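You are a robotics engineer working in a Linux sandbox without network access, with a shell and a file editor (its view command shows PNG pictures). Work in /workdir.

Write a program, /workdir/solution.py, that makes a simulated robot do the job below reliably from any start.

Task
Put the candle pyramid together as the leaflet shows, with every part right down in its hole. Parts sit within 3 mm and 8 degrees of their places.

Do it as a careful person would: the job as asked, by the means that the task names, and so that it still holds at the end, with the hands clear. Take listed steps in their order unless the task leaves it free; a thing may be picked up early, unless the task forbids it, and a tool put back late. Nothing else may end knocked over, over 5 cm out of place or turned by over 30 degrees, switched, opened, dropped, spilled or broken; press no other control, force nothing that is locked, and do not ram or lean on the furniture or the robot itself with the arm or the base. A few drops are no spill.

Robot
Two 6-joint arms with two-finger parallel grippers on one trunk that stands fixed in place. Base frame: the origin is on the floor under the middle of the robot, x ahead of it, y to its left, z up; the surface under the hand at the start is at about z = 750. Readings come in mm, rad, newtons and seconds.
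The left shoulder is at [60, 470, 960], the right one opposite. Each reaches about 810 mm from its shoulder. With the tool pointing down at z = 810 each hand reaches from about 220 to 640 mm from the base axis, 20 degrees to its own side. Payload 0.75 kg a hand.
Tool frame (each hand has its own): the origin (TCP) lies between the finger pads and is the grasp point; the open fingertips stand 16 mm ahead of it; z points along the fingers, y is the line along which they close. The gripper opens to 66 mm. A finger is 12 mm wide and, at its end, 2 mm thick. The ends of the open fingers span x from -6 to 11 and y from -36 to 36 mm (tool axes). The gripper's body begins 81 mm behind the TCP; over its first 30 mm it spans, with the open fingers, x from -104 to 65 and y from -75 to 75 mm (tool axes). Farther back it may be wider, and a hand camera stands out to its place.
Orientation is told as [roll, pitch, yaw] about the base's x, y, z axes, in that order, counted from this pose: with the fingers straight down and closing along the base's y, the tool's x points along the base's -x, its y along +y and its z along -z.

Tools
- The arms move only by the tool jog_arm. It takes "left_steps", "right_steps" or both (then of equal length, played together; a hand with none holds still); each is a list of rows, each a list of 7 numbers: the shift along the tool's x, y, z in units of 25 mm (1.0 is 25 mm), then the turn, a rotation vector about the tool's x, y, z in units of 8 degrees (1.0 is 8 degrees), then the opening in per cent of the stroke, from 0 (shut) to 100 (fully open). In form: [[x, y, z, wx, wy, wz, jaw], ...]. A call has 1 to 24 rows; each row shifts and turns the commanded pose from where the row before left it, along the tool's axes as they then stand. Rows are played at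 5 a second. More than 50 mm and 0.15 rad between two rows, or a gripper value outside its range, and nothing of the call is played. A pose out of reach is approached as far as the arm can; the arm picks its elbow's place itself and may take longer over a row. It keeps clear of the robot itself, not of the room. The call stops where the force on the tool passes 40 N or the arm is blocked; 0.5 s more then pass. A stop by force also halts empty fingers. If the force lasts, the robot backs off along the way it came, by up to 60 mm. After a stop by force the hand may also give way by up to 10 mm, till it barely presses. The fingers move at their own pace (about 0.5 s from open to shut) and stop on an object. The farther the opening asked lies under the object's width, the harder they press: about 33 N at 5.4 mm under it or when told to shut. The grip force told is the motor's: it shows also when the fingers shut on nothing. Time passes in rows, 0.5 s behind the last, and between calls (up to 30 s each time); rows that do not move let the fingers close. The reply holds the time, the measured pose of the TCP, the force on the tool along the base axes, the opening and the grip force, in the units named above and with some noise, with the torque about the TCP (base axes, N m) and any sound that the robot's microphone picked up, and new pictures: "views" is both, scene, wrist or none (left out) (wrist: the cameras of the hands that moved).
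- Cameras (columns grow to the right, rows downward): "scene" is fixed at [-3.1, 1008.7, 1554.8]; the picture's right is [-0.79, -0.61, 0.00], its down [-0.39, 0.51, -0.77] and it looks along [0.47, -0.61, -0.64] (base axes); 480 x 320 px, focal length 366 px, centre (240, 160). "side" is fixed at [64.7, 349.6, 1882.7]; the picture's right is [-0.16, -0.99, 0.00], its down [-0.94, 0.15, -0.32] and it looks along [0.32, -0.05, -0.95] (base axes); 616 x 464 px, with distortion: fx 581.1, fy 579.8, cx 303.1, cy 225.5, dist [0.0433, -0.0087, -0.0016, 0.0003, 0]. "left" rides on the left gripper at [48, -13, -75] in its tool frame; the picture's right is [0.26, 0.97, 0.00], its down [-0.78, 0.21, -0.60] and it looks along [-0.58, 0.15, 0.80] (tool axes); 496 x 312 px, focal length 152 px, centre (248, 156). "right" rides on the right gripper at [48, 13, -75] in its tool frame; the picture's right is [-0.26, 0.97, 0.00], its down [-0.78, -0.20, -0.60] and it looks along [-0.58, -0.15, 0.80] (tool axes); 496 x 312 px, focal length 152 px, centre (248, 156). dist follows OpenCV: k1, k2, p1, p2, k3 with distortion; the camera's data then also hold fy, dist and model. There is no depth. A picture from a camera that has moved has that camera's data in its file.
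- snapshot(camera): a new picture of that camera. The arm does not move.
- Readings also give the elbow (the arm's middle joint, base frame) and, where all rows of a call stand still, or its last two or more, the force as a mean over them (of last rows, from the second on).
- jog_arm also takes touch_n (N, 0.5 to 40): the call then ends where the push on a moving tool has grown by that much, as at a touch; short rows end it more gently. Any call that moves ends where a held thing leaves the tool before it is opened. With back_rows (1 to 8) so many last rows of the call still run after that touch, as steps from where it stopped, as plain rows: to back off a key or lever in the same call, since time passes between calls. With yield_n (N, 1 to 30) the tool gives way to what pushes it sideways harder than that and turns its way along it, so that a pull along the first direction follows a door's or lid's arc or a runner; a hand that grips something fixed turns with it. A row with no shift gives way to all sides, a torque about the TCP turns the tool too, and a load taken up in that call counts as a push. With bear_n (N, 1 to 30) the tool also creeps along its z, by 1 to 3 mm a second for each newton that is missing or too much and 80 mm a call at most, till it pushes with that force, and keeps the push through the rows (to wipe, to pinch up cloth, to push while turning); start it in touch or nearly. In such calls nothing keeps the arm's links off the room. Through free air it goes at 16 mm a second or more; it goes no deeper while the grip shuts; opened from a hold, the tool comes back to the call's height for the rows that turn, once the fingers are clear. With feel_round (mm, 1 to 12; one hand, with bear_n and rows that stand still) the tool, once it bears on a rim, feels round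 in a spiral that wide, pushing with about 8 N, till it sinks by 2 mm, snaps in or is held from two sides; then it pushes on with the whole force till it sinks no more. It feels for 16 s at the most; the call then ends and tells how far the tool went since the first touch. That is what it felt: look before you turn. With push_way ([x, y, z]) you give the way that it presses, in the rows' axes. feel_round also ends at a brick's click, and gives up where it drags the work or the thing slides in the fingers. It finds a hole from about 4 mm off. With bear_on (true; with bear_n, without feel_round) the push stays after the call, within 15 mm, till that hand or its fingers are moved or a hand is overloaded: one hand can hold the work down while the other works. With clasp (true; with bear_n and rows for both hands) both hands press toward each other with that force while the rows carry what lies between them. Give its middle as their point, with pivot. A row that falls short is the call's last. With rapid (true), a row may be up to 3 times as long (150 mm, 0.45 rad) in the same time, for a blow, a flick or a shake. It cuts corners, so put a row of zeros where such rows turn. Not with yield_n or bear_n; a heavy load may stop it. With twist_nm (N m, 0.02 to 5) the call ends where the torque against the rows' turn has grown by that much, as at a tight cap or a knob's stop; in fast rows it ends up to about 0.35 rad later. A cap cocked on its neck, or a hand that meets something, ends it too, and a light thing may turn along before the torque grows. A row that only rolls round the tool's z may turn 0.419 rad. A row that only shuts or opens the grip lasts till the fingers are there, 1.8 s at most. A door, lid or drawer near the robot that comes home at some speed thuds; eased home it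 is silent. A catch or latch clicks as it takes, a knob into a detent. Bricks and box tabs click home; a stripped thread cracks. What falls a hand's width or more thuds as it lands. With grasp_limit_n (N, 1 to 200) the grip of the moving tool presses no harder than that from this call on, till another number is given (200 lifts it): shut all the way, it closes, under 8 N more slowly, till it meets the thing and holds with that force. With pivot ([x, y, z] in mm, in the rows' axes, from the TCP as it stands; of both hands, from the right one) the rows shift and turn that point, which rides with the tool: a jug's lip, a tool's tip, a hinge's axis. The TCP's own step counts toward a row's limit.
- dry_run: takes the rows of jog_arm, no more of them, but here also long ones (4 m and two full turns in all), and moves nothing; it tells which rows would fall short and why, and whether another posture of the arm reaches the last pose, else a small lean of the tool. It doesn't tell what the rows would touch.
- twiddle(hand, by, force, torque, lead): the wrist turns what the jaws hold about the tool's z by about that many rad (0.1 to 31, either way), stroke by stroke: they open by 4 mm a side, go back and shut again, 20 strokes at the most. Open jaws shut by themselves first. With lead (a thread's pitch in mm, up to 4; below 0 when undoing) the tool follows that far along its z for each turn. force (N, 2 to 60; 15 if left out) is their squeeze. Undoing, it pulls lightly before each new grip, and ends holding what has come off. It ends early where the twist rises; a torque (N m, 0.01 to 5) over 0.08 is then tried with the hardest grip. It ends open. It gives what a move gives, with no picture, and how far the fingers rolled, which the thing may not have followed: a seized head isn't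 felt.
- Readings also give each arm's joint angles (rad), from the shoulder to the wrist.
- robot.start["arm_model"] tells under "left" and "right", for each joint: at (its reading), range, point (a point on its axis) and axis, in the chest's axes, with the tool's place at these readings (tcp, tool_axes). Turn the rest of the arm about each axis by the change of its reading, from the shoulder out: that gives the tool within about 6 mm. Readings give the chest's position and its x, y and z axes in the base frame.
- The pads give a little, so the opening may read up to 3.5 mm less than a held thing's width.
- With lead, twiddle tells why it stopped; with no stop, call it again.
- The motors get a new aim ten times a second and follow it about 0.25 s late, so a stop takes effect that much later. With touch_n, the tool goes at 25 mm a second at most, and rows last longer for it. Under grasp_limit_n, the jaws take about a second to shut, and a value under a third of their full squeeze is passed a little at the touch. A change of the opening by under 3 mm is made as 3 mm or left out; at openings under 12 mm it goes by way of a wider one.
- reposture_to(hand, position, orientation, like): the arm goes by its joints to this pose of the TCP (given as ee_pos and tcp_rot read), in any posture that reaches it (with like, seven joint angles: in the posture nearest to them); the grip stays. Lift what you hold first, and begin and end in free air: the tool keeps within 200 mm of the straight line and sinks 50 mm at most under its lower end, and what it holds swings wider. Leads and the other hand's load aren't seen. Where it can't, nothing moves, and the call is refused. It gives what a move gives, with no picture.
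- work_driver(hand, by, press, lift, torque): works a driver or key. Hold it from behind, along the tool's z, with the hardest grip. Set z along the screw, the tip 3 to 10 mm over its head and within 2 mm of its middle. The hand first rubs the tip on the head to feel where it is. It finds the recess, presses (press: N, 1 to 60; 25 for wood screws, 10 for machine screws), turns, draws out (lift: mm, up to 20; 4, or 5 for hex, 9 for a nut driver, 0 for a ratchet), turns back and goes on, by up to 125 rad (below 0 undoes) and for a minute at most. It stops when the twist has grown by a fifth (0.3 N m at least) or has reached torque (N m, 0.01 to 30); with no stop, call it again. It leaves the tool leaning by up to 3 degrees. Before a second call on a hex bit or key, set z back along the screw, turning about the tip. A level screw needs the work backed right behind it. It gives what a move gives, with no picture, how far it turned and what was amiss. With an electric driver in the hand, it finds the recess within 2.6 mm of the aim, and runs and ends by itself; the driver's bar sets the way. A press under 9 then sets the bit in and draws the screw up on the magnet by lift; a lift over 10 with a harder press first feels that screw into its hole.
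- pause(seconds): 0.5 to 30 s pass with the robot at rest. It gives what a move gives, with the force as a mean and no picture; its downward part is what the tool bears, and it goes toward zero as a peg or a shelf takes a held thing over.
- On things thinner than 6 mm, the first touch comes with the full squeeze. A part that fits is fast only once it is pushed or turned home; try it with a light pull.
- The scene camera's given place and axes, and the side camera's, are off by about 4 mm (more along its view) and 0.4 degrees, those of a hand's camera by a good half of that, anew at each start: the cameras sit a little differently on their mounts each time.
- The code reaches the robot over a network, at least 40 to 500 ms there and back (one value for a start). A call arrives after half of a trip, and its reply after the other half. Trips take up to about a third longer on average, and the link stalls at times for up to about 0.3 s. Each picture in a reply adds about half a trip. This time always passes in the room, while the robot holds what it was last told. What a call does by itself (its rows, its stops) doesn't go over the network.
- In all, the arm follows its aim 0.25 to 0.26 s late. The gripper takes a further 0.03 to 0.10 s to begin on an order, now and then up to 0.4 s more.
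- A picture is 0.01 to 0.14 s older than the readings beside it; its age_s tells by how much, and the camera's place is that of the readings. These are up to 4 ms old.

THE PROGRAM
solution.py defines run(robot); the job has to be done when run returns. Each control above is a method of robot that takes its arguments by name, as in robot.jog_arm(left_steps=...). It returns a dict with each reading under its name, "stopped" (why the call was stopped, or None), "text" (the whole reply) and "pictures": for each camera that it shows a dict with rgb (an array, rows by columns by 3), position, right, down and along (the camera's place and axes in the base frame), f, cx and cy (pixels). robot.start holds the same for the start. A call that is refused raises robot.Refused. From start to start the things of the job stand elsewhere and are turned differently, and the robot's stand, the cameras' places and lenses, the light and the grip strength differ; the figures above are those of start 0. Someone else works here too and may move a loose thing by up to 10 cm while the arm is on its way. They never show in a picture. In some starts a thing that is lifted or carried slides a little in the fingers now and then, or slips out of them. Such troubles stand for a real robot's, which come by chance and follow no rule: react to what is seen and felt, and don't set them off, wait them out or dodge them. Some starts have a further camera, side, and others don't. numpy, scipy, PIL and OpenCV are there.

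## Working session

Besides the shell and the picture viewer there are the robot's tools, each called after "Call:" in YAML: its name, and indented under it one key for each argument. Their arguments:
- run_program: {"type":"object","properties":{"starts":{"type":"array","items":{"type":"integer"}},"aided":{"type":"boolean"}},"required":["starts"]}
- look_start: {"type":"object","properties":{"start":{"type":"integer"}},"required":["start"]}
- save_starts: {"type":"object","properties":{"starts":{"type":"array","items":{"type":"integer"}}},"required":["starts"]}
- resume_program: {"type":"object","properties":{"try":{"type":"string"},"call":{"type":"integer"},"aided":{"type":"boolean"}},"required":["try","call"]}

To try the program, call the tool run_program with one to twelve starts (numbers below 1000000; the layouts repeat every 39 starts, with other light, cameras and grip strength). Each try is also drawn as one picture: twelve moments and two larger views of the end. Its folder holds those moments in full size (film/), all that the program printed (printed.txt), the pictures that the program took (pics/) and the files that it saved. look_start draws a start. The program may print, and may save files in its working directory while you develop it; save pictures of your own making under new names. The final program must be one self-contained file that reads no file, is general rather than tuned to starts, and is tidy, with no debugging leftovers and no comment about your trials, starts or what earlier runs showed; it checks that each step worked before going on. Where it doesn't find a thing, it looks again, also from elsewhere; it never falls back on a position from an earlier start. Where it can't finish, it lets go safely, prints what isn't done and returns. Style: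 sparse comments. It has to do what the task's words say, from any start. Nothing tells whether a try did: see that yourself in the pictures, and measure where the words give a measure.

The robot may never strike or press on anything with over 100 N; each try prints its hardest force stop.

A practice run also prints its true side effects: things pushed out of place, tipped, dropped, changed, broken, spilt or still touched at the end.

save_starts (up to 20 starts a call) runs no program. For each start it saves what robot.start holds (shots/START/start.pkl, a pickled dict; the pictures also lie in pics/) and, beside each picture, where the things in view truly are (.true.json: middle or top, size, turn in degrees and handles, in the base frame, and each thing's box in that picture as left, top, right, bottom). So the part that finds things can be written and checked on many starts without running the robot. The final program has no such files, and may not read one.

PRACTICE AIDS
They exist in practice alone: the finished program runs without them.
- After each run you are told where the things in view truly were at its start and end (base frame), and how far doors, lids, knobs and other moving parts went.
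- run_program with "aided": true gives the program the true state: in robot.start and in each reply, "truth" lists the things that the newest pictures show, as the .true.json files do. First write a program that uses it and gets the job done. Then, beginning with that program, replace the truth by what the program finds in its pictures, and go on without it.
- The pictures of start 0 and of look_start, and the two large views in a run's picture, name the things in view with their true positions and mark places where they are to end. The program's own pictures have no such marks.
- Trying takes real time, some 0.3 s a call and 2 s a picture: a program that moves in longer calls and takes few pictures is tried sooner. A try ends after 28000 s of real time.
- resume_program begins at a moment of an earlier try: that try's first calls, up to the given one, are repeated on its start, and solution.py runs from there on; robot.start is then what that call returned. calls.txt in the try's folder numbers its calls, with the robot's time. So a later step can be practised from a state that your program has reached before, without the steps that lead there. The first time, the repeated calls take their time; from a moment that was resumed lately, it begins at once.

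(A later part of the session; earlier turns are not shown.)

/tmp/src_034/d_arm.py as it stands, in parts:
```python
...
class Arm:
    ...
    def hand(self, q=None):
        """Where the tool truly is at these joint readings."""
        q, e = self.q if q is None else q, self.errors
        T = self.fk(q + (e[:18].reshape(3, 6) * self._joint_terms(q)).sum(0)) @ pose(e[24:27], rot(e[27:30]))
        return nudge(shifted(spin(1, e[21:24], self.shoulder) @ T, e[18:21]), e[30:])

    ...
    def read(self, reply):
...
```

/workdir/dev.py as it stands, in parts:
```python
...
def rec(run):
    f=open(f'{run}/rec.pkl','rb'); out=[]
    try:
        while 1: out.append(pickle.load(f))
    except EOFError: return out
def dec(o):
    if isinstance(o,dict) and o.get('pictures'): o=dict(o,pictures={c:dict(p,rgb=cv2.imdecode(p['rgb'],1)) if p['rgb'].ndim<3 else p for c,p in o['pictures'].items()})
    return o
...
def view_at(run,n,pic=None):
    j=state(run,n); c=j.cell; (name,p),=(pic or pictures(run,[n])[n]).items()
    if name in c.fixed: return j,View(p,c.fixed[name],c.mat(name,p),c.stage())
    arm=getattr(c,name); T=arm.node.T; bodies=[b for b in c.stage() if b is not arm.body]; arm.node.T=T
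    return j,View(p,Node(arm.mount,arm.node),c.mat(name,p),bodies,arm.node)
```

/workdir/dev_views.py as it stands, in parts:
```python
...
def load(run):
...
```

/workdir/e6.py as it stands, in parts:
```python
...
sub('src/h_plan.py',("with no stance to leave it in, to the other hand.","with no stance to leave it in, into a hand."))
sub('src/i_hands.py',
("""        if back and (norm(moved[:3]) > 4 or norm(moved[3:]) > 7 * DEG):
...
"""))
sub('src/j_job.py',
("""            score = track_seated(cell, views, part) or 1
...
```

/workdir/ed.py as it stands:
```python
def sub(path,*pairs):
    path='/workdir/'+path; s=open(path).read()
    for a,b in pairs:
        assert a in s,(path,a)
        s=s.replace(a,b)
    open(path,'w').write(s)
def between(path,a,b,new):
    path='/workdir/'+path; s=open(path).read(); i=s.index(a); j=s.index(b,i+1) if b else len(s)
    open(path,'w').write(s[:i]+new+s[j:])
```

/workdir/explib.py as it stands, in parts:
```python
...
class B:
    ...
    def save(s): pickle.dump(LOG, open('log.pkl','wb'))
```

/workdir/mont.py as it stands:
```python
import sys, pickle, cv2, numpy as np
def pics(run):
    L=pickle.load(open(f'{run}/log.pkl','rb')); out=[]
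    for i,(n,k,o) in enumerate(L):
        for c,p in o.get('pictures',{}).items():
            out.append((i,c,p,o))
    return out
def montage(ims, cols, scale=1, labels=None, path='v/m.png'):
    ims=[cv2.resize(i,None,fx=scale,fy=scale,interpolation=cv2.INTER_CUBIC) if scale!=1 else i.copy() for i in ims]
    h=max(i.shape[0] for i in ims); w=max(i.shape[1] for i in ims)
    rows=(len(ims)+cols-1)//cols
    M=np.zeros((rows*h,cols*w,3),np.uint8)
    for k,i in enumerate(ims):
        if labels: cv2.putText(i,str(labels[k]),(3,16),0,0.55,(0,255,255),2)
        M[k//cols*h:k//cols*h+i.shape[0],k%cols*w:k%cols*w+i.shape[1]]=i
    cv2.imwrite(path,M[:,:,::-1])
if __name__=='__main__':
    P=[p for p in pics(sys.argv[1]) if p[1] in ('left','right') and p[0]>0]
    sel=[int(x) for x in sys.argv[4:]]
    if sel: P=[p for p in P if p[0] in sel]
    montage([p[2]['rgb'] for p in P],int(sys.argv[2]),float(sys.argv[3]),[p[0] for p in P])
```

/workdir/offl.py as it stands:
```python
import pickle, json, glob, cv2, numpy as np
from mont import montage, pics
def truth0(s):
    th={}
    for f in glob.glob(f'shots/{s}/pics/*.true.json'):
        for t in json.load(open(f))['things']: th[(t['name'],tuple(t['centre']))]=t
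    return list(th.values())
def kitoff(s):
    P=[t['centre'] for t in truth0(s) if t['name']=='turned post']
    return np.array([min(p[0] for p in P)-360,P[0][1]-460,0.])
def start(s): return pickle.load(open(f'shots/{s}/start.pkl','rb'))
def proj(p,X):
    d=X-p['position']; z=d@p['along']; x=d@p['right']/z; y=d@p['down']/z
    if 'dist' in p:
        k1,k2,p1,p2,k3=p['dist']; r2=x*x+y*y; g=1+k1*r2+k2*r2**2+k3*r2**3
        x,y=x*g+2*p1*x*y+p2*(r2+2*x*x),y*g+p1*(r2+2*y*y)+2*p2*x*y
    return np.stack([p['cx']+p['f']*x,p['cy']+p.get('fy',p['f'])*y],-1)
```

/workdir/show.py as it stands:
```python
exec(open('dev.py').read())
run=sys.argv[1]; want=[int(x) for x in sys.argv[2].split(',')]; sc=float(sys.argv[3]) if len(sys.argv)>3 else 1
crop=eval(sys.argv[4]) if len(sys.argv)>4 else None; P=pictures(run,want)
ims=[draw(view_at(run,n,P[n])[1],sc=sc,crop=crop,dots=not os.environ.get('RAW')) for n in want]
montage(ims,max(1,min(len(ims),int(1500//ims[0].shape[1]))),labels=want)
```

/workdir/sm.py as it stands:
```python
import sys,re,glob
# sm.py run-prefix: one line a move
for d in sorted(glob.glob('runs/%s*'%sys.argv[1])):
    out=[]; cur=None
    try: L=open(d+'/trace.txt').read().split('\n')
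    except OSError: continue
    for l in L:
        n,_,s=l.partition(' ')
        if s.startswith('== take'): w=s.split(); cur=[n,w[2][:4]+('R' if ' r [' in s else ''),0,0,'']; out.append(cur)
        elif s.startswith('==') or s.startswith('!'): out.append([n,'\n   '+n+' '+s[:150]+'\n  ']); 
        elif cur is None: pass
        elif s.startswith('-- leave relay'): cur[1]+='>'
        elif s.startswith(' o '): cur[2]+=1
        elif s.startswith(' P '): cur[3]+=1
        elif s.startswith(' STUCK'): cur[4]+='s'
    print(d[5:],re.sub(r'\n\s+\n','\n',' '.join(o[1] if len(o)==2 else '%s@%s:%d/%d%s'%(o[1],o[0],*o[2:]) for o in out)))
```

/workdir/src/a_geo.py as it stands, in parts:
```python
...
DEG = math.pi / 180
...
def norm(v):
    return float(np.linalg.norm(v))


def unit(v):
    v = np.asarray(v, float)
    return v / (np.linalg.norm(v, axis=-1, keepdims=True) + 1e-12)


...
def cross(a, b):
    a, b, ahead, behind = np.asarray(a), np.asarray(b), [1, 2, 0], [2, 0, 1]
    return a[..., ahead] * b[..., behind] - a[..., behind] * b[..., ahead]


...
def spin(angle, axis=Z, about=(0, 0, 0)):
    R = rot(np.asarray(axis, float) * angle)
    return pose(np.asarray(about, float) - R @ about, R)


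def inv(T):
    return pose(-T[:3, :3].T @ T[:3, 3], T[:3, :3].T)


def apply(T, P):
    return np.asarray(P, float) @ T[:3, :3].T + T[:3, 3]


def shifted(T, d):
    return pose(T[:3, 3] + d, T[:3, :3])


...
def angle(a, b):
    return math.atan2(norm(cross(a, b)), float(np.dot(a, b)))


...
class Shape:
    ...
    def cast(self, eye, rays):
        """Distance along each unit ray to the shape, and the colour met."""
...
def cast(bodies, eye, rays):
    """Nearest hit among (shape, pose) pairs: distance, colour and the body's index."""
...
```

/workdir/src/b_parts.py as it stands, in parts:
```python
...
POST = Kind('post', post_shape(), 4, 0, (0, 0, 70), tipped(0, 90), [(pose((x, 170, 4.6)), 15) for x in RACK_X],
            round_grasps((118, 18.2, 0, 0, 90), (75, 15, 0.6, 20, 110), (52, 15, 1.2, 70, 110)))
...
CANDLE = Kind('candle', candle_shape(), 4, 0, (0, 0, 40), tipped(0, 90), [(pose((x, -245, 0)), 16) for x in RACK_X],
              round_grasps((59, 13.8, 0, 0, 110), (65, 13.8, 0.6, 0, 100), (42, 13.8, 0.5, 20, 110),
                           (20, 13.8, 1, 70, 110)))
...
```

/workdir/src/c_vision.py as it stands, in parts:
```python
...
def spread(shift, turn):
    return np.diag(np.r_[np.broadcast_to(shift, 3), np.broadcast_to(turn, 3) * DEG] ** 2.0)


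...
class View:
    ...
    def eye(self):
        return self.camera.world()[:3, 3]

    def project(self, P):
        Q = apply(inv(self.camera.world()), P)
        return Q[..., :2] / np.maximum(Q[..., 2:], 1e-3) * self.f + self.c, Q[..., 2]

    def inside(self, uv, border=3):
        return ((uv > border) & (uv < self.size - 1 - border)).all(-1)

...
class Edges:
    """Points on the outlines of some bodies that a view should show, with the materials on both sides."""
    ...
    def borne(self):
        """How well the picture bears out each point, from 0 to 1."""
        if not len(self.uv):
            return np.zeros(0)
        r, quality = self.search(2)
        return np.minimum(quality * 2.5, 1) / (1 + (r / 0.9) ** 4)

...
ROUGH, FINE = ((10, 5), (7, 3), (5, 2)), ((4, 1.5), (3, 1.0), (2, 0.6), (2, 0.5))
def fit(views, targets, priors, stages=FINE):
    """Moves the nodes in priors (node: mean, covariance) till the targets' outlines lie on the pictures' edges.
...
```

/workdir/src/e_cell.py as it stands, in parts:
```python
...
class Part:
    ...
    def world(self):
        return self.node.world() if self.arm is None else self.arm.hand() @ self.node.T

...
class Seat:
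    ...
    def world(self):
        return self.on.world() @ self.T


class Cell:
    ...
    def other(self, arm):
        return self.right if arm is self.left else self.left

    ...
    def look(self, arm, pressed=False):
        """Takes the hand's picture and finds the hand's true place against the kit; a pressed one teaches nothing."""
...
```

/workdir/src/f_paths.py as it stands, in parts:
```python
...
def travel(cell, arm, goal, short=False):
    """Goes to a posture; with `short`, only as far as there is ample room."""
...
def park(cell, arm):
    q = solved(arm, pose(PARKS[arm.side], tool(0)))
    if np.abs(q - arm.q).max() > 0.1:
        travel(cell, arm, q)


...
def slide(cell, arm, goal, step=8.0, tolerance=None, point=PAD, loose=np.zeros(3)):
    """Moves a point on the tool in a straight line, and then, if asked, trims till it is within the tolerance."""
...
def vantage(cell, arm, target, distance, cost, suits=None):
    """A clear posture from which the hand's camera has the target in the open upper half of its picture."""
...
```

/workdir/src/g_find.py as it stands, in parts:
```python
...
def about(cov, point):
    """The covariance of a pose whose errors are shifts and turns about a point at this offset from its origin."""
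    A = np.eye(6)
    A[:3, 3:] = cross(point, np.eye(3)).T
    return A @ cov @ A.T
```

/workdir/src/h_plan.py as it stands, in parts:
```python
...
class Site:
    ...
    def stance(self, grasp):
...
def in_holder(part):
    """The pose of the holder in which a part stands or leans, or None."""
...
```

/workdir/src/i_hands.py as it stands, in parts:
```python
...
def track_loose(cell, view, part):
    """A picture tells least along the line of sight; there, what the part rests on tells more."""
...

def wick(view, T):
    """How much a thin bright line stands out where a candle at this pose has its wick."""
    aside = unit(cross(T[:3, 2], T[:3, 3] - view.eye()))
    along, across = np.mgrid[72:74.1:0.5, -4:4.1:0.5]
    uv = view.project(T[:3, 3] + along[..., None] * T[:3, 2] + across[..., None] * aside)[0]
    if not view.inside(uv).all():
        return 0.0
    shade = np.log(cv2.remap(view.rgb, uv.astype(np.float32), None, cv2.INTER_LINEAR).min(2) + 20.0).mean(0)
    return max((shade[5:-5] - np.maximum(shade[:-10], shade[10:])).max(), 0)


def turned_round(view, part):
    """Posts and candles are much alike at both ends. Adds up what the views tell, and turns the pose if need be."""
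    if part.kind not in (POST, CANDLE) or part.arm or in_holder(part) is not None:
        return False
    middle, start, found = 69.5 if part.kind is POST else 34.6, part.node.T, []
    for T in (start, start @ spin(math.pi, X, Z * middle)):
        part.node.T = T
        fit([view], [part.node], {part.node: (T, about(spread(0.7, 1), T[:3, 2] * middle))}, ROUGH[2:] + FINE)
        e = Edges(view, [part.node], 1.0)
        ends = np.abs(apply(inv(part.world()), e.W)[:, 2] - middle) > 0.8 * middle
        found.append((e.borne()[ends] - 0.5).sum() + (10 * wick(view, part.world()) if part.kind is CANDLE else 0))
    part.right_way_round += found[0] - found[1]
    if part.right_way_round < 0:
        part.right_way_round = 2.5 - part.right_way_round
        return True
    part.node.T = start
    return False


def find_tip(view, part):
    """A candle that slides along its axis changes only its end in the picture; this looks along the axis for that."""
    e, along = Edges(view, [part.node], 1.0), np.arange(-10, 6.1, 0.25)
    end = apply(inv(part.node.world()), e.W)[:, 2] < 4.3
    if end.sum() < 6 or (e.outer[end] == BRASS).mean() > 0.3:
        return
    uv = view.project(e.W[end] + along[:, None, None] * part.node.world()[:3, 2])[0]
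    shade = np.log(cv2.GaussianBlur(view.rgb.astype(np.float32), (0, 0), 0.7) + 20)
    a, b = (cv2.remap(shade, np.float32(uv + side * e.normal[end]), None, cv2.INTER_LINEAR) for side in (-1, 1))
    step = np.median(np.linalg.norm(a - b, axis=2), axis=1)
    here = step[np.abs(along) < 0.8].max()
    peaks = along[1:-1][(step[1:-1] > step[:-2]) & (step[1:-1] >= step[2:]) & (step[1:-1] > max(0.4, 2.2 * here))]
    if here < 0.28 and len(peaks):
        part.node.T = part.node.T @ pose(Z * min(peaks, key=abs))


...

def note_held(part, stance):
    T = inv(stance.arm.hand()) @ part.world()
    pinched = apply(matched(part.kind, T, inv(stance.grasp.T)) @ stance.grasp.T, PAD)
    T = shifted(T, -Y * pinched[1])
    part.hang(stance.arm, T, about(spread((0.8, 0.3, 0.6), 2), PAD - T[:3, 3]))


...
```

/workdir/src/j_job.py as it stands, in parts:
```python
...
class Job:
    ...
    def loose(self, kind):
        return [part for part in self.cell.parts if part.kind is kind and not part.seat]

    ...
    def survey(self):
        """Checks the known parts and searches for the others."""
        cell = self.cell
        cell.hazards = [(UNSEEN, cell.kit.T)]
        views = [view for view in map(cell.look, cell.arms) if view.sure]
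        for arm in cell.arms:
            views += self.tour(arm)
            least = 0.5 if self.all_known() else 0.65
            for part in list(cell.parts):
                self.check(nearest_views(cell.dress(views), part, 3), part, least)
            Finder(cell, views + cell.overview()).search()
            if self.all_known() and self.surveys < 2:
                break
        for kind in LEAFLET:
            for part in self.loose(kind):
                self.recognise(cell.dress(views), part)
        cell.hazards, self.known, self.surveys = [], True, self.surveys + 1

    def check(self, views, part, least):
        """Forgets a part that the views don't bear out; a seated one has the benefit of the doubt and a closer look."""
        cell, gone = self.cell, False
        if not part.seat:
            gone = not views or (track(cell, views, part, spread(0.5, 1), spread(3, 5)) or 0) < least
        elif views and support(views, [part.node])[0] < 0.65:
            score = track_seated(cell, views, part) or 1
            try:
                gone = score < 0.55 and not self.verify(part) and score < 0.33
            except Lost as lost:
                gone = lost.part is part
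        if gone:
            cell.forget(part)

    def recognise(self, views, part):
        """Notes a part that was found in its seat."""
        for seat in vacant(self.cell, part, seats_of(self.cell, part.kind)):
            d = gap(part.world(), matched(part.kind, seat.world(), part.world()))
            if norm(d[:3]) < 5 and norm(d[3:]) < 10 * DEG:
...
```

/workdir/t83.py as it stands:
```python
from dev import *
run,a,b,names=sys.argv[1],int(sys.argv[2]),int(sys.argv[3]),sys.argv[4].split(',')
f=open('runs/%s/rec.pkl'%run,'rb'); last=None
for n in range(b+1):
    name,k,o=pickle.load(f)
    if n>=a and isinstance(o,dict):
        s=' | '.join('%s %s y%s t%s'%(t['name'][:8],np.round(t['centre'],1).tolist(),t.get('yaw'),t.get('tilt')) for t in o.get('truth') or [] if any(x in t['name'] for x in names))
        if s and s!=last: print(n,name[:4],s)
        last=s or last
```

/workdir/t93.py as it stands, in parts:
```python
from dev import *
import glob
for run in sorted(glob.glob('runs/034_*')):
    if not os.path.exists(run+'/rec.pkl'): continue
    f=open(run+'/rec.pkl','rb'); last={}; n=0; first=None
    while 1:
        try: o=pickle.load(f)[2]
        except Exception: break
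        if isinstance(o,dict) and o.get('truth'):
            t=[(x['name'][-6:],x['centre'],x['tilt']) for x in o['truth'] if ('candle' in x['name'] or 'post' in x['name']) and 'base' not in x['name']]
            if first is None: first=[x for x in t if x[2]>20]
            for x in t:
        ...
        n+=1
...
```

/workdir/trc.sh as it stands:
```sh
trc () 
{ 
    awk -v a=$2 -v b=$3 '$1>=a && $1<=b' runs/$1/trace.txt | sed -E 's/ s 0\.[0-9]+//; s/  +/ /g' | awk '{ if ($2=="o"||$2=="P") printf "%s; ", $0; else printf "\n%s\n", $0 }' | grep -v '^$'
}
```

```bash
cd /workdir; sed -i 's/034_\*/035_*/; s/02\[4-7\]_\*/035_*/' t93.py && python t93.py | cut -c1-80 | tr '\n' ';'; echo; for s in 135 141 134 136 137 140 147 177; do python sm.py 035_start$s | cut -c1-330 | grep -v "== drag\|== audit\|! forget\|replan\|stopped stopped" | awk '!/missing/||!m++' | head -24; done
```

```text
035_start134 [] {} 1275;035_start135 [] {} 990;035_start136 [] {} 1421;035_start137 [] {'candle': (768, 1453, 686)} 1454;035_start140 [] {} 1638;035_start141 [] {} 1662;035_start144 [] {} 1579;035_start145 [] {} 1226;035_start147 [] {} 1431;035_start149 [] {} 1308;035_start153 [] {} 1283;035_start177 [] {} 1990;
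035_start135 
   29 == survey 19 seated 0
   snow@29:2/1 fir@64:2/1 snow@93:4/1 post@142:4/5 post@213:5/3 post@260:2/4 post@305:6/3 
   cros@404:2/1 cand@442:3/1 cand@493:3/1 cand@542:3/1 candR>@598:3/1 cand@646:2/1 
   hub@698:0/0 
   731 ! TROUBLE the hub shaft hangs badly in the hand in approach>review
   734 ! put_away
   734 ! let_go
   778 == survey 18 seated 12
   791 ! TROUBLE a hub shaft is missing in step
   828 == survey 18 seated 12
   867 == survey 18 seated 12
   906 == survey 18 seated 12
   945 == survey 18 seated 12
   985 == survey 18 seated 12
  
035_start141 
   29 == survey 19 seated 0
   snow@29:2/1 fir@69:9/2 
   100 ! approach again
   snow@172:3/2s post@214:4/2 post@266:5/2 post@322:4/2 post@372:3/5 
   cros@448:2/1 cand@487:5/1 cand@549:4/1 cand@597:2/1 cand@631:2/1 
   715 == survey 19 seated 12
   vaneR>@715:7/7 
   hubR@854:3/2 vane@910:3/1 vane@959:2/1 vane@993:3/1 vane@1035:2/1 vaneR>@1086:2/1 vane@1121:0/0 
   1127 ! TROUBLE out of the reach of the left arm in take>seize>reach>solved
   vane@1129:2/2s vaneR>@1172:3/1 vane@1218:2/1 
  
035_start134 
   29 == survey 19 seated 0
   hub>@29:2/2 snow@80:6/2 fir@157:2/2s 
   snow@197:2/1 post@234:2/4 post@282:2/2 post@317:2/2 post@351:0/0 
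   post@357:2/4 
   cros@437:2/2s cand@482:5/2s cand@553:3/1 cand@601:2/1 candR>@638:2/1 cand@680:2/1 
   hub@731:7/2 vane@821:4/1 vane@882:3/2s vane@928:2/1 vane@963:2/2s vaneR>@1018:2/1 vane@1061:2/1 
   vaneR>@1130:2/2 vane@1168:2/1 
  
035_start136 
   29 == survey 19 seated 0
   snow@29:2/1 fir@63:2/1 snow@97:2/1 post@132:4/2 post@183:2/2 post@216:4/2 post@266:2/2 
   cros@314:0/0 
   330 ! TROUBLE the cross frame is not where it was in approach>reach>travel>follow>play
   355 == survey 19 seated 7
   cros@371:2/1 cand@405:2/1 cand@448:2/1 cand@491:0/0 
   495 ! TROUBLE the hub shaft is not where it was in take>seize>reach>review>track_loose
   535 == survey 19 seated 10
   cand@535:2/1 cand@576:2/1 
   hub@627:6/2 vane>@710:20/12ss 
   796 ! approach again
   796 ! TROUBLE the vane hangs badly in the hand in approach>review
   799 ! put_away
   883 ! approach again
   vane@907:0/0 
   vane@913:9/8ss vane@1027:4/1 vane@1081:2/1 vane@1134:2/1 vaneR>@1178:3/1 vane@1223:0/0 
   vane@1232:6/5s vaneR>@1307:2/1 
   1320 ! unsure look 0.71
   1323 ! unsure look 0.71
   vane@1347:2/1 
  
035_start137 
   29 == survey 19 seated 0
   snow@29:0/0 
   32 ! TROUBLE the snow disc is not where it was in take>seize>reach>review>track_loose
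   56 == survey 19 seated 0
   snow@56:4/2 fir@126:3/1 snow@168:5/1 post@211:5/3s post@278:3/2 post@329:3/4 post@395:2/3 
   cros@448:5/1 
   464 ! unsure look 0.83
   cand@501:3/2s cand@541:2/1 cand@579:3/1 candR>@632:3/2s 
   694 ! TROUBLE the candle is not where it was in seated
   697 ! TROUBLE the candle is not where it was in seated
   736 == survey 19 seated 11
   cand@736:4/3s 
   hub@809:6/2 vane@894:5/6ss vane@968:2/1 vane@1011:3/1 vane@1053:0/0 
   1081 ! TROUBLE the vane hangs badly in the hand in approach>review
   1084 ! put_away
   1084 ! let_go
   1130 == survey 19 seated 16
   vane@1130:2/1 vaneR>@1167:3/2 vane@1213:2/1 
   vaneR>@1282:2/1 vane@1337:2/1 
  
035_start140 
   29 == survey 19 seated 0
   snow@29:3/2 fir@76:2/1 snow@117:2/1 post@151:3/4 post@215:2/2 post@255:5/3 post@322:3/2 
   cros@385:2/1 
   389 ! unsure look 0.73
   392 ! unsure look 0.7
   396 ! unsure look 0.67
   400 ! unsure look 0.66
   403 ! unsure look 0.62
   cand@422:5/1 cand@480:2/1 cand@520:2/1 candR>@555:2/1 cand@595:2/1 
   hub@662:4/2 vane@744:2/1 vane@779:2/1 vane@816:2/1 vaneR>@855:2/1 vane@900:0/0 
   vane@909:48/25s 
   1295 ! TROUBLE the vane does not go in in run>enter
   1300 ! put_away
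   1300 ! let_go
   1332 == survey 19 seated 16
   vane@1332:2/1 vaneR>@1366:2/1 vane@1404:3/1 
   vaneR>@1482:2/1 vane@1529:3/2 
  
035_start147 
   29 == survey 19 seated 0
   snow@29:6/2 fir@89:2/1 snow@121:3/3 post@170:4/2 post@220:4/2 post@270:2/2 post@303:3/2 
   cros@370:2/2s cand@410:6/5ss cand@487:5/2 cand@546:4/2 cand@615:2/1 
   hub>@685:1/0 
   705 ! unsure look 0.49
   hub@719:12/5 vane>@847:4/3 
   870 ! TROUBLE the vane hangs badly in the hand in approach>reach>review
   873 ! put_away
   vane@903:2/1 vane@937:7/5 vane@1017:2/1 vane@1055:6/2 vaneR>@1138:3/1 vane@1184:0/0 
   vane@1193:2/1 
   vaneR>@1255:3/1 vane@1302:2/1 
   1407 == straighten hub shaft 2.81 turn 0 -90.3
   1426 == straightened 0.59 -89.57
  
035_start177 
   43 == survey 19 seated 0
   snow@43:2/1 fir@90:3/1 snow@144:3/1 post@182:2/3s post@217:2/4 post@262:5/2 post@323:2/4 
   cros@395:2/1 
   cand@468:2/1 cand@507:3/1 cand@567:2/1 candR@603:2/1 
   hub@659:4/2 vane@720:3/1 vane@758:17/2 
   794 ! approach again
   831 ! approach again
   845 ! approach again
   888 ! approach again
   917 ! approach again
   926 ! TROUBLE the vane is not where it was in observe>track_held
   929 ! let_go
   936 ! TROUBLE the vane is not where it was in let_go>reach>travel>follow>play
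   963 == survey 19 seated 14
   vane@963:6/5s vaneR>@1024:2/1 vane@1060:5/1 vaneR>@1119:2/1 vane@1156:4/1 vaneR>@1208:2/2 vane@1248:33/21s 
   1524 ! approach again
   1569 ! NOT SEATED vane [-0.7,-1.6,6] t 6.8 s 0.9
   1569 ! TROUBLE the vane is not right down in step>advance>carry_out
   vane@1571:2/2s vaneR@1611:0/0 
   1618 ! TROUBLE the vane is not where it was in take>seize>reach>review>track_loose
   1660 == survey 19 seated 18
   1701 == straighten hub shaft 0.86 turn 60 -128.55
   1732 == straightened 0.94 -73.97
```

```bash
cd /workdir && . ./trc.sh; trc 035_start137 632 810 | cut -c1-330; python t83.py 035_start137 640 800 candle | awk '{s=$0; $1="";$2=""; if($0!=p) print s; p=$0}' | cut -c1-260 | awk 'NR%2' | head -30; cat t95.py
```

```text
632 seated candle [0,-0.2,0] t 0.7
632 == take candle r [75,-245,0] tilt 0 g [0,59] 40 tool 40 c 0.9 t 948 wall 1265 88 base [-1.4,0.8]
662 taken w 12.7 [-5.4,-0.1,-7.2,-0.9,-0.2,0.7]
662 -- leave relay [-165,-245,0] tool 40 c 0.5
669 o [1.4,-1.9,33.5] t 0.4; 679 o [0.8,-0.3,19.9] t 0.6; 686 o [0.5,-0.2,20.6] t 0.6; 688 P [-1.1,-1.8,9.9] t 0.9; 
690 STUCK [2.1,1.9,6.8]
691 P [1.6,1.9,6.7] t 0.4 off [-0.6,-1.1]; 
694 ! TROUBLE the candle is not where it was in seated
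697 ! TROUBLE the candle is not where it was in seated
699 ! forget candle
721 ! forget hub shaft
736 == survey 19 seated 11
736 == take candle l [-151,-181,7] tilt 73 g [-3,66] 70 tool 5 c 1 t 1109 wall 1434 109 base [-1.9,0.9]
745 way round 2.43
747 way round 4.5
754 way round 4.21
762 way round 5.05
765 taken w 12.7 [-0.1,-0.1,0.6,-0.1,1.1,0.2]
765 -- leave final [-85,1,22] tool 70 c 0.7
772 o [-0.9,-0.2,29.4] t 0.4; 775 o [-0.6,-0.3,17.4] t 0.5; 780 o [-0.4,-0.6,16.7] t 0.6; 782 o [-0.1,-0.2,17.1] t 0.9; 784 P [0,0.7,10.2] t 0.1; 786 P [0.2,1.3,6.6] t 0.2; 
788 STUCK [0.3,-0.7,1.6]
789 P [0.6,-0.3,1.3] t 0.2 off [0.1,0.8]; 
792 seated candle [0.5,-0.3,0] t 0.3
809 seated snowman [0.2,0.2,0] t 0.7
809 seated post [0,-0.2,0] t 0.3
809 seated post [0,0.2,0] t 0.7
809 == audit [0.7] 12
809 == take hub shaft l [65,-175,0] tilt 2 g [0,159] 30 tool 30 c 1 t 1249 wall 1568 117 base [-1.4,0.8]
640 jog_ pyramid  [606.0, 241.0, 819.0] y-79.0 t0 | pyramid  [523.0, 158.0, 819.0] y20.0 t0 | pyramid  [524.0, 324.0, 819.0] y-130.0 t0 | pyramid  [600.0, -5.0, 797.0] y-90.0 t0
661 jog_ pyramid  [606.0, 241.0, 819.0] y-79.0 t0 | pyramid  [523.0, 158.0, 819.0] y20.0 t0 | pyramid  [524.0, 324.0, 819.0] y-130.0 t0 | pyramid  [601.0, -4.0, 820.0] y-90.0 t0
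664 jog_ pyramid  [606.0, 241.0, 819.0] y-79.0 t0 | pyramid  [523.0, 158.0, 819.0] y20.0 t0 | pyramid  [524.0, 324.0, 819.0] y-130.0 t0 | pyramid  [369.0, -7.0, 882.0] y-2.0 t1
668 jog_ pyramid  [606.0, 241.0, 819.0] y-79.0 t0 | pyramid  [523.0, 158.0, 819.0] y20.0 t0 | pyramid  [524.0, 324.0, 819.0] y-130.0 t0 | pyramid  [360.0, -10.0, 840.0] y-50.0 t5
671 jog_ pyramid  [606.0, 241.0, 819.0] y-79.0 t0 | pyramid  [523.0, 158.0, 819.0] y20.0 t0 | pyramid  [524.0, 324.0, 819.0] y-130.0 t0 | pyramid  [360.0, -9.0, 825.0] y-50.0 t5
673 jog_ pyramid  [606.0, 241.0, 819.0] y-79.0 t0 | pyramid  [523.0, 158.0, 819.0] y20.0 t0 | pyramid  [524.0, 324.0, 819.0] y-130.0 t0 | pyramid  [360.0, -8.0, 827.0] y-50.0 t4
683 jog_ pyramid  [606.0, 241.0, 819.0] y-79.0 t0 | pyramid  [523.0, 158.0, 819.0] y20.0 t0 | pyramid  [524.0, 324.0, 819.0] y-130.0 t0 | pyramid  [360.0, -8.0, 827.0] y-50.0 t4
685 jog_ pyramid  [606.0, 241.0, 819.0] y-79.0 t0 | pyramid  [523.0, 158.0, 819.0] y20.0 t0 | pyramid  [524.0, 324.0, 819.0] y-130.0 t0 | pyramid  [360.0, -8.0, 827.0] y-50.0 t4
689 jog_ pyramid  [606.0, 241.0, 819.0] y-79.0 t0 | pyramid  [523.0, 158.0, 819.0] y20.0 t0 | pyramid  [524.0, 324.0, 819.0] y-130.0 t0 | pyramid  [359.0, -9.0, 813.0] y-50.0 t5
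692 jog_ pyramid  [606.0, 241.0, 819.0] y-79.0 t0 | pyramid  [523.0, 158.0, 819.0] y20.0 t0 | pyramid  [524.0, 324.0, 819.0] y-130.0 t0 | pyramid  [369.0, 27.0, 779.0] y-9.0 t110
764 jog_ pyramid  [606.0, 241.0, 819.0] y-79.0 t0 | pyramid  [523.0, 158.0, 819.0] y20.0 t0 | pyramid  [524.0, 324.0, 819.0] y-130.0 t0 | pyramid  [370.0, 27.0, 792.0] y-8.0 t110
767 jog_ pyramid  [606.0, 241.0, 819.0] y-79.0 t0 | pyramid  [523.0, 158.0, 819.0] y20.0 t0 | pyramid  [524.0, 324.0, 819.0] y-130.0 t0 | pyramid  [380.0, 182.0, 846.0] y95.0 t122
771 jog_ pyramid  [606.0, 241.0, 819.0] y-79.0 t0 | pyramid  [523.0, 158.0, 819.0] y20.0 t0 | pyramid  [524.0, 324.0, 819.0] y-130.0 t0 | pyramid  [439.0, 240.0, 847.0] y150.0 t180
774 jog_ pyramid  [606.0, 241.0, 819.0] y-79.0 t0 | pyramid  [523.0, 158.0, 819.0] y20.0 t0 | pyramid  [524.0, 324.0, 819.0] y-130.0 t0 | pyramid  [440.0, 239.0, 835.0] y150.0 t179
779 jog_ pyramid  [606.0, 241.0, 819.0] y-79.0 t0 | pyramid  [523.0, 158.0, 819.0] y20.0 t0 | pyramid  [524.0, 324.0, 819.0] y-130.0 t0 | pyramid  [441.0, 239.0, 834.0] y150.0 t179
783 jog_ pyramid  [606.0, 241.0, 819.0] y-79.0 t0 | pyramid  [523.0, 158.0, 819.0] y20.0 t0 | pyramid  [524.0, 324.0, 819.0] y-130.0 t0 | pyramid  [440.0, 241.0, 828.0] y150.0 t180
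787 jog_ pyramid  [606.0, 241.0, 819.0] y-79.0 t0 | pyramid  [523.0, 158.0, 819.0] y20.0 t0 | pyramid  [524.0, 324.0, 819.0] y-130.0 t0 | pyramid  [440.0, 241.0, 819.0] y150.0 t179
791 jog_ pyramid  [606.0, 241.0, 819.0] y-79.0 t0 | pyramid  [523.0, 158.0, 819.0] y20.0 t0 | pyramid  [524.0, 324.0, 819.0] y-130.0 t0 | pyramid  [441.0, 241.0, 819.0] y150.0 t180
exec(open('dev.py').read())
for run,ns,kind in [('027_start104',(656,659,662,672,580,583,585,589,34,37,39),CANDLE),('027_start109',(823,826,829,835),CANDLE),('027_start90',(1019,1022,1025,1028),CANDLE),('027_start81',(327,330,332,515,518,520,530,563,566,568),POST)]:
  out=[]
  for n in ns:
    j,v=view_at(run,n); c=j.cell
    p=min((q for q in c.parts if q.kind is kind and not q.seat and in_holder(q) is None),key=lambda q:norm(q.world()[:3,3]-v.eye()))
    w=wick(v,p.world()),wick(v,p.world()@spin(math.pi,X,Z*34.6))
    p.right_way_round=100; turned_round(v,p); out.append('%d:%.1f(%.2f %.2f)'%(n,p.right_way_round-100,*w))
  print(run,*out)
```

```bash
cd /workdir && grep snapshot runs/035_start137/calls.txt | awk '$1>736 && $1<812{printf "%s ",$1}'; echo; RAW=1 python show.py 035_start137 "742,745,747,754,762,765,769,772,775,792" 2.4 "(170,30,326,170)"
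```

```text
742 745 747 754 762 765 769 772 775 780 782 784 786 789 792 799 805 809 
```

View /workdir/v/m.png

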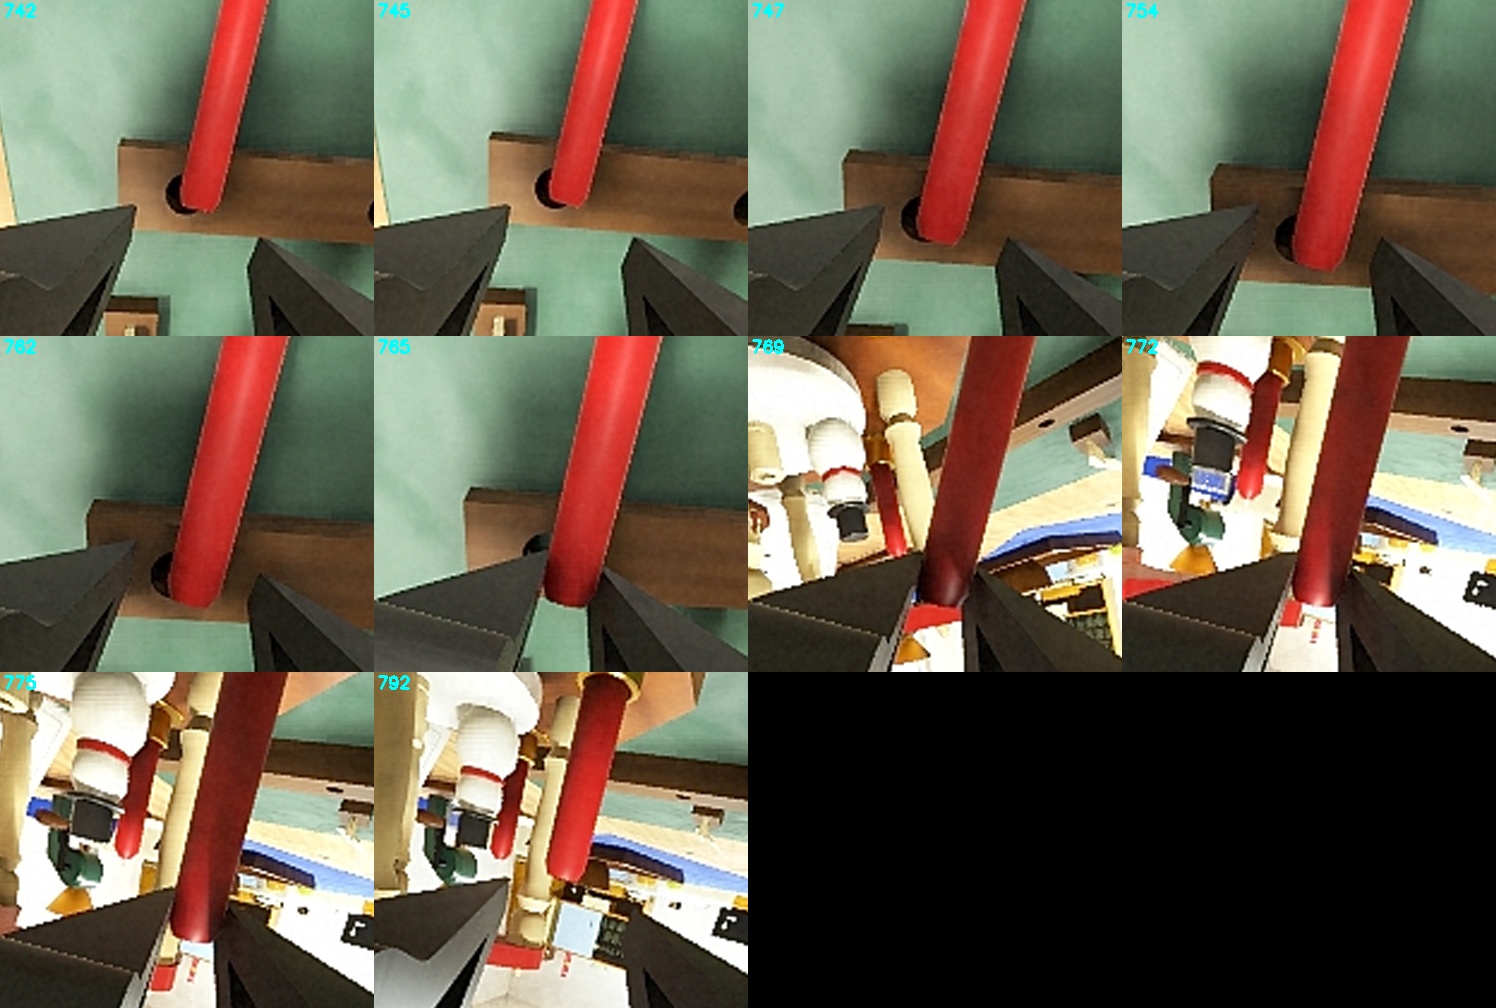

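```bash
cd /workdir && cat > t100.py <<'EOF'
exec(open('dev.py').read())
def probe(view,T):
    sight=T[:3,3]+73*T[:3,2]-view.eye(); far=norm(sight)
    aside = unit(cross(T[:3, 2], sight))
    along, across = np.mgrid[72:74.1:0.5, -4:4.1:0.5]
    uv = view.project(T[:3, 3] + along[..., None] * T[:3, 2] + across[..., None] * aside)[0]
    if not view.inside(uv).all(): return None
    d=view.cast(uv[2,[2,8,14]])[0]
    if d.min()<far-2: return None
    shade = np.log(cv2.remap(view.rgb, uv.astype(np.float32), None, cv2.INTER_LINEAR).min(2) + 20.0).mean(0)
    px=norm(uv[2,-1]-uv[2,0])/8
    return px,unit(sight)@T[:3,2],np.maximum(shade[:4].max(),shade[-4:].max()),max((shade[5:-5] - np.maximum(shade[:-10], shade[10:])).max(), 0)
rows=[]
for run in ['035_start137','034_start143','035_start140','035_start149','034_start121','035_start134','027_start109','027_start90']:
    f=open('runs/%s/rec.pkl'%run,'rb'); n=-1; k=0
    while 1:
        n+=1
        try: name,kw,o=pickle.load(f)
        except EOFError: break
        if name!='snapshot' or kw.get('camera') not in('left','right') or n<12 or n>1030: continue
        k+=1
        if k%4 and not (run=='035_start137' and n>700): continue
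        j,v=view_at(run,n,dec(o)['pictures'])
        for p in j.cell.parts:
            if p.kind is CANDLE and not p.arm:
                T=p.world(); c=apply(T,Z*35)
                t=min((t for t in o['truth'] if 'candle' in t['name'] and 'base' not in t['name']),key=lambda t:norm(t['centre']-c),default=None)
                if t is None or norm(t['centre']-c)>12: continue
                tilt=angle(T[:3,2],Z)/DEG
                if abs(t['tilt']-90)<12: continue
                right=(tilt<90)==(t['tilt']<90)
                for U,has in ((T,right),(T@spin(math.pi,X,Z*34.6),not right))[:1+(30<tilt<150)]:
                    r=probe(v,U)
                    if r: rows.append((has,*r))
rows=np.array(rows); np.save('/tmp/wick.npy',rows); print(len(rows),rows[:,0].sum())
EOF
time python t100.py; cat > t101.py <<'EOF'
import numpy as np
np.set_printoptions(precision=2,suppress=True)
r=np.load('/tmp/wick.npy')
for has in (1,0):
  for a,b in ((0,.7),(.7,1),(1,1.4),(1.4,9)):
    for c,d in ((0,4.5),(4.5,4.9),(4.9,9)):
        m=(r[:,0]==has)&(r[:,1]>=a)&(r[:,1]<b)&(r[:,3]>=c)&(r[:,3]<d)
        if m.sum(): print(has,'px',a,b,'bg',c,d,m.sum(),np.percentile(r[m,4],[5,25,50,75,95]))
EOF
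python t101.py
```

```text
461 444.0
1 px 0 0.7 bg 0 4.5 12 [0.15 0.29 0.65 0.95 1.01]
1 px 0 0.7 bg 4.5 4.9 23 [0.08 0.18 0.26 0.59 0.97]
1 px 0 0.7 bg 4.9 9 64 [0.   0.   0.03 0.13 0.58]
1 px 0.7 1 bg 0 4.5 32 [0.69 0.95 1.03 1.26 1.4 ]
1 px 0.7 1 bg 4.5 4.9 47 [0.21 0.39 0.56 0.82 1.26]
1 px 0.7 1 bg 4.9 9 44 [0.   0.   0.05 0.33 0.61]
1 px 1 1.4 bg 0 4.5 36 [0.69 0.9  1.13 1.25 1.39]
1 px 1 1.4 bg 4.5 4.9 58 [0.1  0.36 0.57 0.79 1.18]
1 px 1 1.4 bg 4.9 9 60 [0.   0.   0.13 0.33 0.86]
1 px 1.4 9 bg 0 4.5 16 [0.4  1.01 1.22 1.44 1.79]
1 px 1.4 9 bg 4.5 4.9 18 [0.09 0.46 0.63 0.7  0.93]
1 px 1.4 9 bg 4.9 9 34 [0.   0.01 0.04 0.14 0.69]
0 px 0 0.7 bg 0 4.5 1 [0.09 0.09 0.09 0.09 0.09]
0 px 0 0.7 bg 4.9 9 3 [0. 0. 0. 0. 0.]
0 px 0.7 1 bg 4.5 4.9 1 [0. 0. 0. 0. 0.]
0 px 1 1.4 bg 0 4.5 2 [0. 0. 0. 0. 0.]
0 px 1 1.4 bg 4.5 4.9 5 [0.   0.   0.   0.01 0.02]
0 px 1 1.4 bg 4.9 9 2 [0.02 0.1  0.19 0.29 0.37]
0 px 1.4 9 bg 0 4.5 3 [0.   0.   0.   0.   0.01]
real	0m13.800s
user	0m13.129s
sys	0m0.656s
```

```bash
cd /workdir && cat > /tmp/e4.py <<'EOF'
import sys; sys.path.insert(0,'/workdir')
from ed import *
between('src/i_hands.py','def wick(view, T):','def find_tip(view, part):','''def wick(view, T):
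    """Whether a bright line shows where a candle at this pose has its wick, from -1 to 1; 0 if that can't be told."""
    sight = apply(T, 73 * Z) - view.eye()
    along, across = np.mgrid[72:74.1:0.5, -4:4.1:0.5]
    aside = unit(cross(T[:3, 2], sight))
    uv = view.project(T[:3, 3] + along[..., None] * T[:3, 2] + across[..., None] * aside)[0]
    if not view.inside(uv).all() or norm(sight) > 230 or view.cast(uv[2, 2::6])[0].min() < norm(sight) - 2:
        return 0.0
    shade = np.log(cv2.remap(view.rgb, np.float32(uv), None, cv2.INTER_LINEAR).min(2) + 20.0).mean(0)
    line = (shade[5:-5] - np.maximum(shade[:-10], shade[10:])).max()
    return float(np.clip(line / 0.18 - 1, -1, 1)) * (max(shade[:4].max(), shade[-4:].max()) < 4.9)


def turned_round(view, part):
    """Posts and candles are much alike at both ends. Adds up what the views tell, and turns the pose if need be."""
    if part.kind not in (POST, CANDLE) or part.arm or in_holder(part) is not None:
        return False
    middle, start, found = 69.5 if part.kind is POST else 34.6, part.node.T, []
    for T in (start, start @ spin(math.pi, X, Z * middle)):
        part.node.T = T
        fit([view], [part.node], {part.node: (T, about(spread(0.7, 1), T[:3, 2] * middle))}, ROUGH[2:] + FINE)
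        e = Edges(view, [part.node], 1.0)
        ends = np.abs(apply(inv(part.world()), e.W)[:, 2] - middle) > 0.8 * middle
        edges = (e.borne()[ends] - 0.5).sum()
        found.append(edges if part.kind is POST else 0.2 * edges + 5 * wick(view, part.world()))
    part.right_way_round += found[0] - found[1]
    if part.right_way_round < 0:
        part.right_way_round = 2.5 - part.right_way_round
        return True
    part.node.T = start
    return False


''')
sub('src/j_job.py',
('''        cell.hazards, self.known, self.surveys = [], True, self.surveys + 1
''','''        cell.hazards, self.known, self.surveys = [], True, self.surveys + 1
        for part in self.loose(POST) + self.loose(CANDLE):
            self.tell_ends(part)

    def tell_ends(self, part):
        """Looks at a fallen post or candle from the side till it is plain which end is which."""
        cell, axis, middle = self.cell, part.world()[:3, 2], apply(part.world(), part.kind.shape.middle)
        arms = sorted(cell.arms, key=lambda arm: norm(middle - arm.shoulder))
        for arm, askew, slope in [(arm, *way) for arm in arms for way in ((0, 0.85), (0.4, 0.7), (-0.4, 0.7))]:
            if part.right_way_round > 11 or in_holder(part) is not None:
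                return
            q = vantage(cell, arm, middle, 100,
                        lambda sight, far: far / 50 + 2 * abs(sight @ axis - askew) + abs(sight[2] + slope))
            if q is not None:
                park(cell, cell.other(arm))
                travel(cell, arm, q)
                view = cell.look(arm)
                track_loose(cell, view, part)
                turned_round(view, part)
'''))
sub('src/i_hands.py',
('''    note_held(part, stance)
    slide(cell, stance.arm, shifted(stance.arm.hand(), Z * stance.rise)''','''    part.right_way_round += 12 * (in_holder(part) is not None)
    note_held(part, stance)
    slide(cell, stance.arm, shifted(stance.arm.hand(), Z * stance.rise)'''))
EOF
python /tmp/e4.py; sed -i "s/\[('027_start104'/[('035_start137',(742,745,747,754,762),CANDLE),('027_start104'/" t95.py; python t95.py; . ./trc.sh; trc 035_start135 698 790 | cut -c1-330; python t83.py 035_start135 700 790 hub | awk '{s=$0; $1="";$2=""; if($0!=p) print s; p=$0}' | cut -c1-160 | head -30
```

```text
035_start137 742:-9.8(-1.00 1.00) 745:-4.4(-1.00 -0.55) 747:-4.6(-1.00 0.00) 754:-4.7(-0.96 0.00) 762:-4.8(-1.00 0.00)
027_start104 656:-6.0(-1.00 0.00) 659:-6.3(-1.00 0.00) 662:-6.3(-1.00 0.00) 672:-5.8(-1.00 0.00) 580:-4.9(0.00 1.00) 583:-4.7(0.00 1.00) 585:-4.6(0.00 1.00) 589:-4.4(0.00 1.00) 34:-5.2(-1.00 0.00) 37:-5.3(-1.00 0.00) 39:-5.3(-0.98 0.00)
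027_start109 823:10.6(1.00 -1.00) 826:11.2(1.00 -1.00) 829:11.8(1.00 -1.00) 835:6.3(1.00 -0.00)
027_start90 1019:0.7(0.00 -0.00) 1022:-0.0(0.00 -0.00) 1025:1.4(0.00 -0.00) 1028:0.6(-0.13 0.00)
027_start81 327:16.3(0.00 -0.12) 330:20.5(0.00 0.99) 332:30.3(0.00 0.31) 515:-6.9(0.00 -0.32) 518:-2.0(0.00 0.00) 520:-2.0(0.00 0.00) 530:-4.9(0.00 0.00) 563:-2.7(0.00 0.00) 566:-3.2(0.00 0.00) 568:-5.2(0.00 0.00)
698 seated post [0.1,0.1,0] t 0.4
698 == audit [0.5] 12
698 == take hub shaft l [65,-174,1] tilt 1 g [0,159] 30 tool 30 c 0.9 t 1012 wall 1353 90 base [-0.3,-0.8]
731 taken w 13.7 [2.8,0.1,1.9,-0.2,-0.1,0.1]
731 -- leave final [0,-1,39] tool 30 c 1
731 ! TROUBLE the hub shaft hangs badly in the hand in approach>review
734 ! put_away
734 ! let_go
742 ! forget hub shaft
778 == survey 18 seated 12
700 jog_ hub shaf [589.0, 62.0, 848.0] y-90.0 t2
710 jog_ hub shaf [588.0, 62.0, 848.0] y-90.0 t3
727 jog_ hub shaf [588.0, 63.0, 848.0] y-90.0 t3
729 jog_ hub shaf [588.0, 63.0, 849.0] y-90.0 t3
730 jog_ hub shaf [587.0, 62.0, 890.0] y-91.0 t3
733 snap hub shaf [587.0, 62.0, 891.0] y-91.0 t3
734 repo hub shaf [587.0, 62.0, 890.0] y-91.0 t3
735 repo hub shaf [587.0, 62.0, 891.0] y-91.0 t3
736 jog_ hub shaf [550.0, 480.0, 889.0] y-51.0 t0
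737 jog_ hub shaf [549.0, 479.0, 878.0] y-51.0 t0
738 snap hub shaf [550.0, 479.0, 878.0] y-51.0 t0
740 jog_ hub shaf [550.0, 479.0, 881.0] y-50.0 t0
741 jog_ hub shaf [548.0, 480.0, 854.0] y-51.0 t0
742 jog_ hub shaf [507.0, 542.0, 787.0] y38.0 t79
743 jog_ hub shaf [776.0, 631.0, 773.0] y-174.0 t76
```

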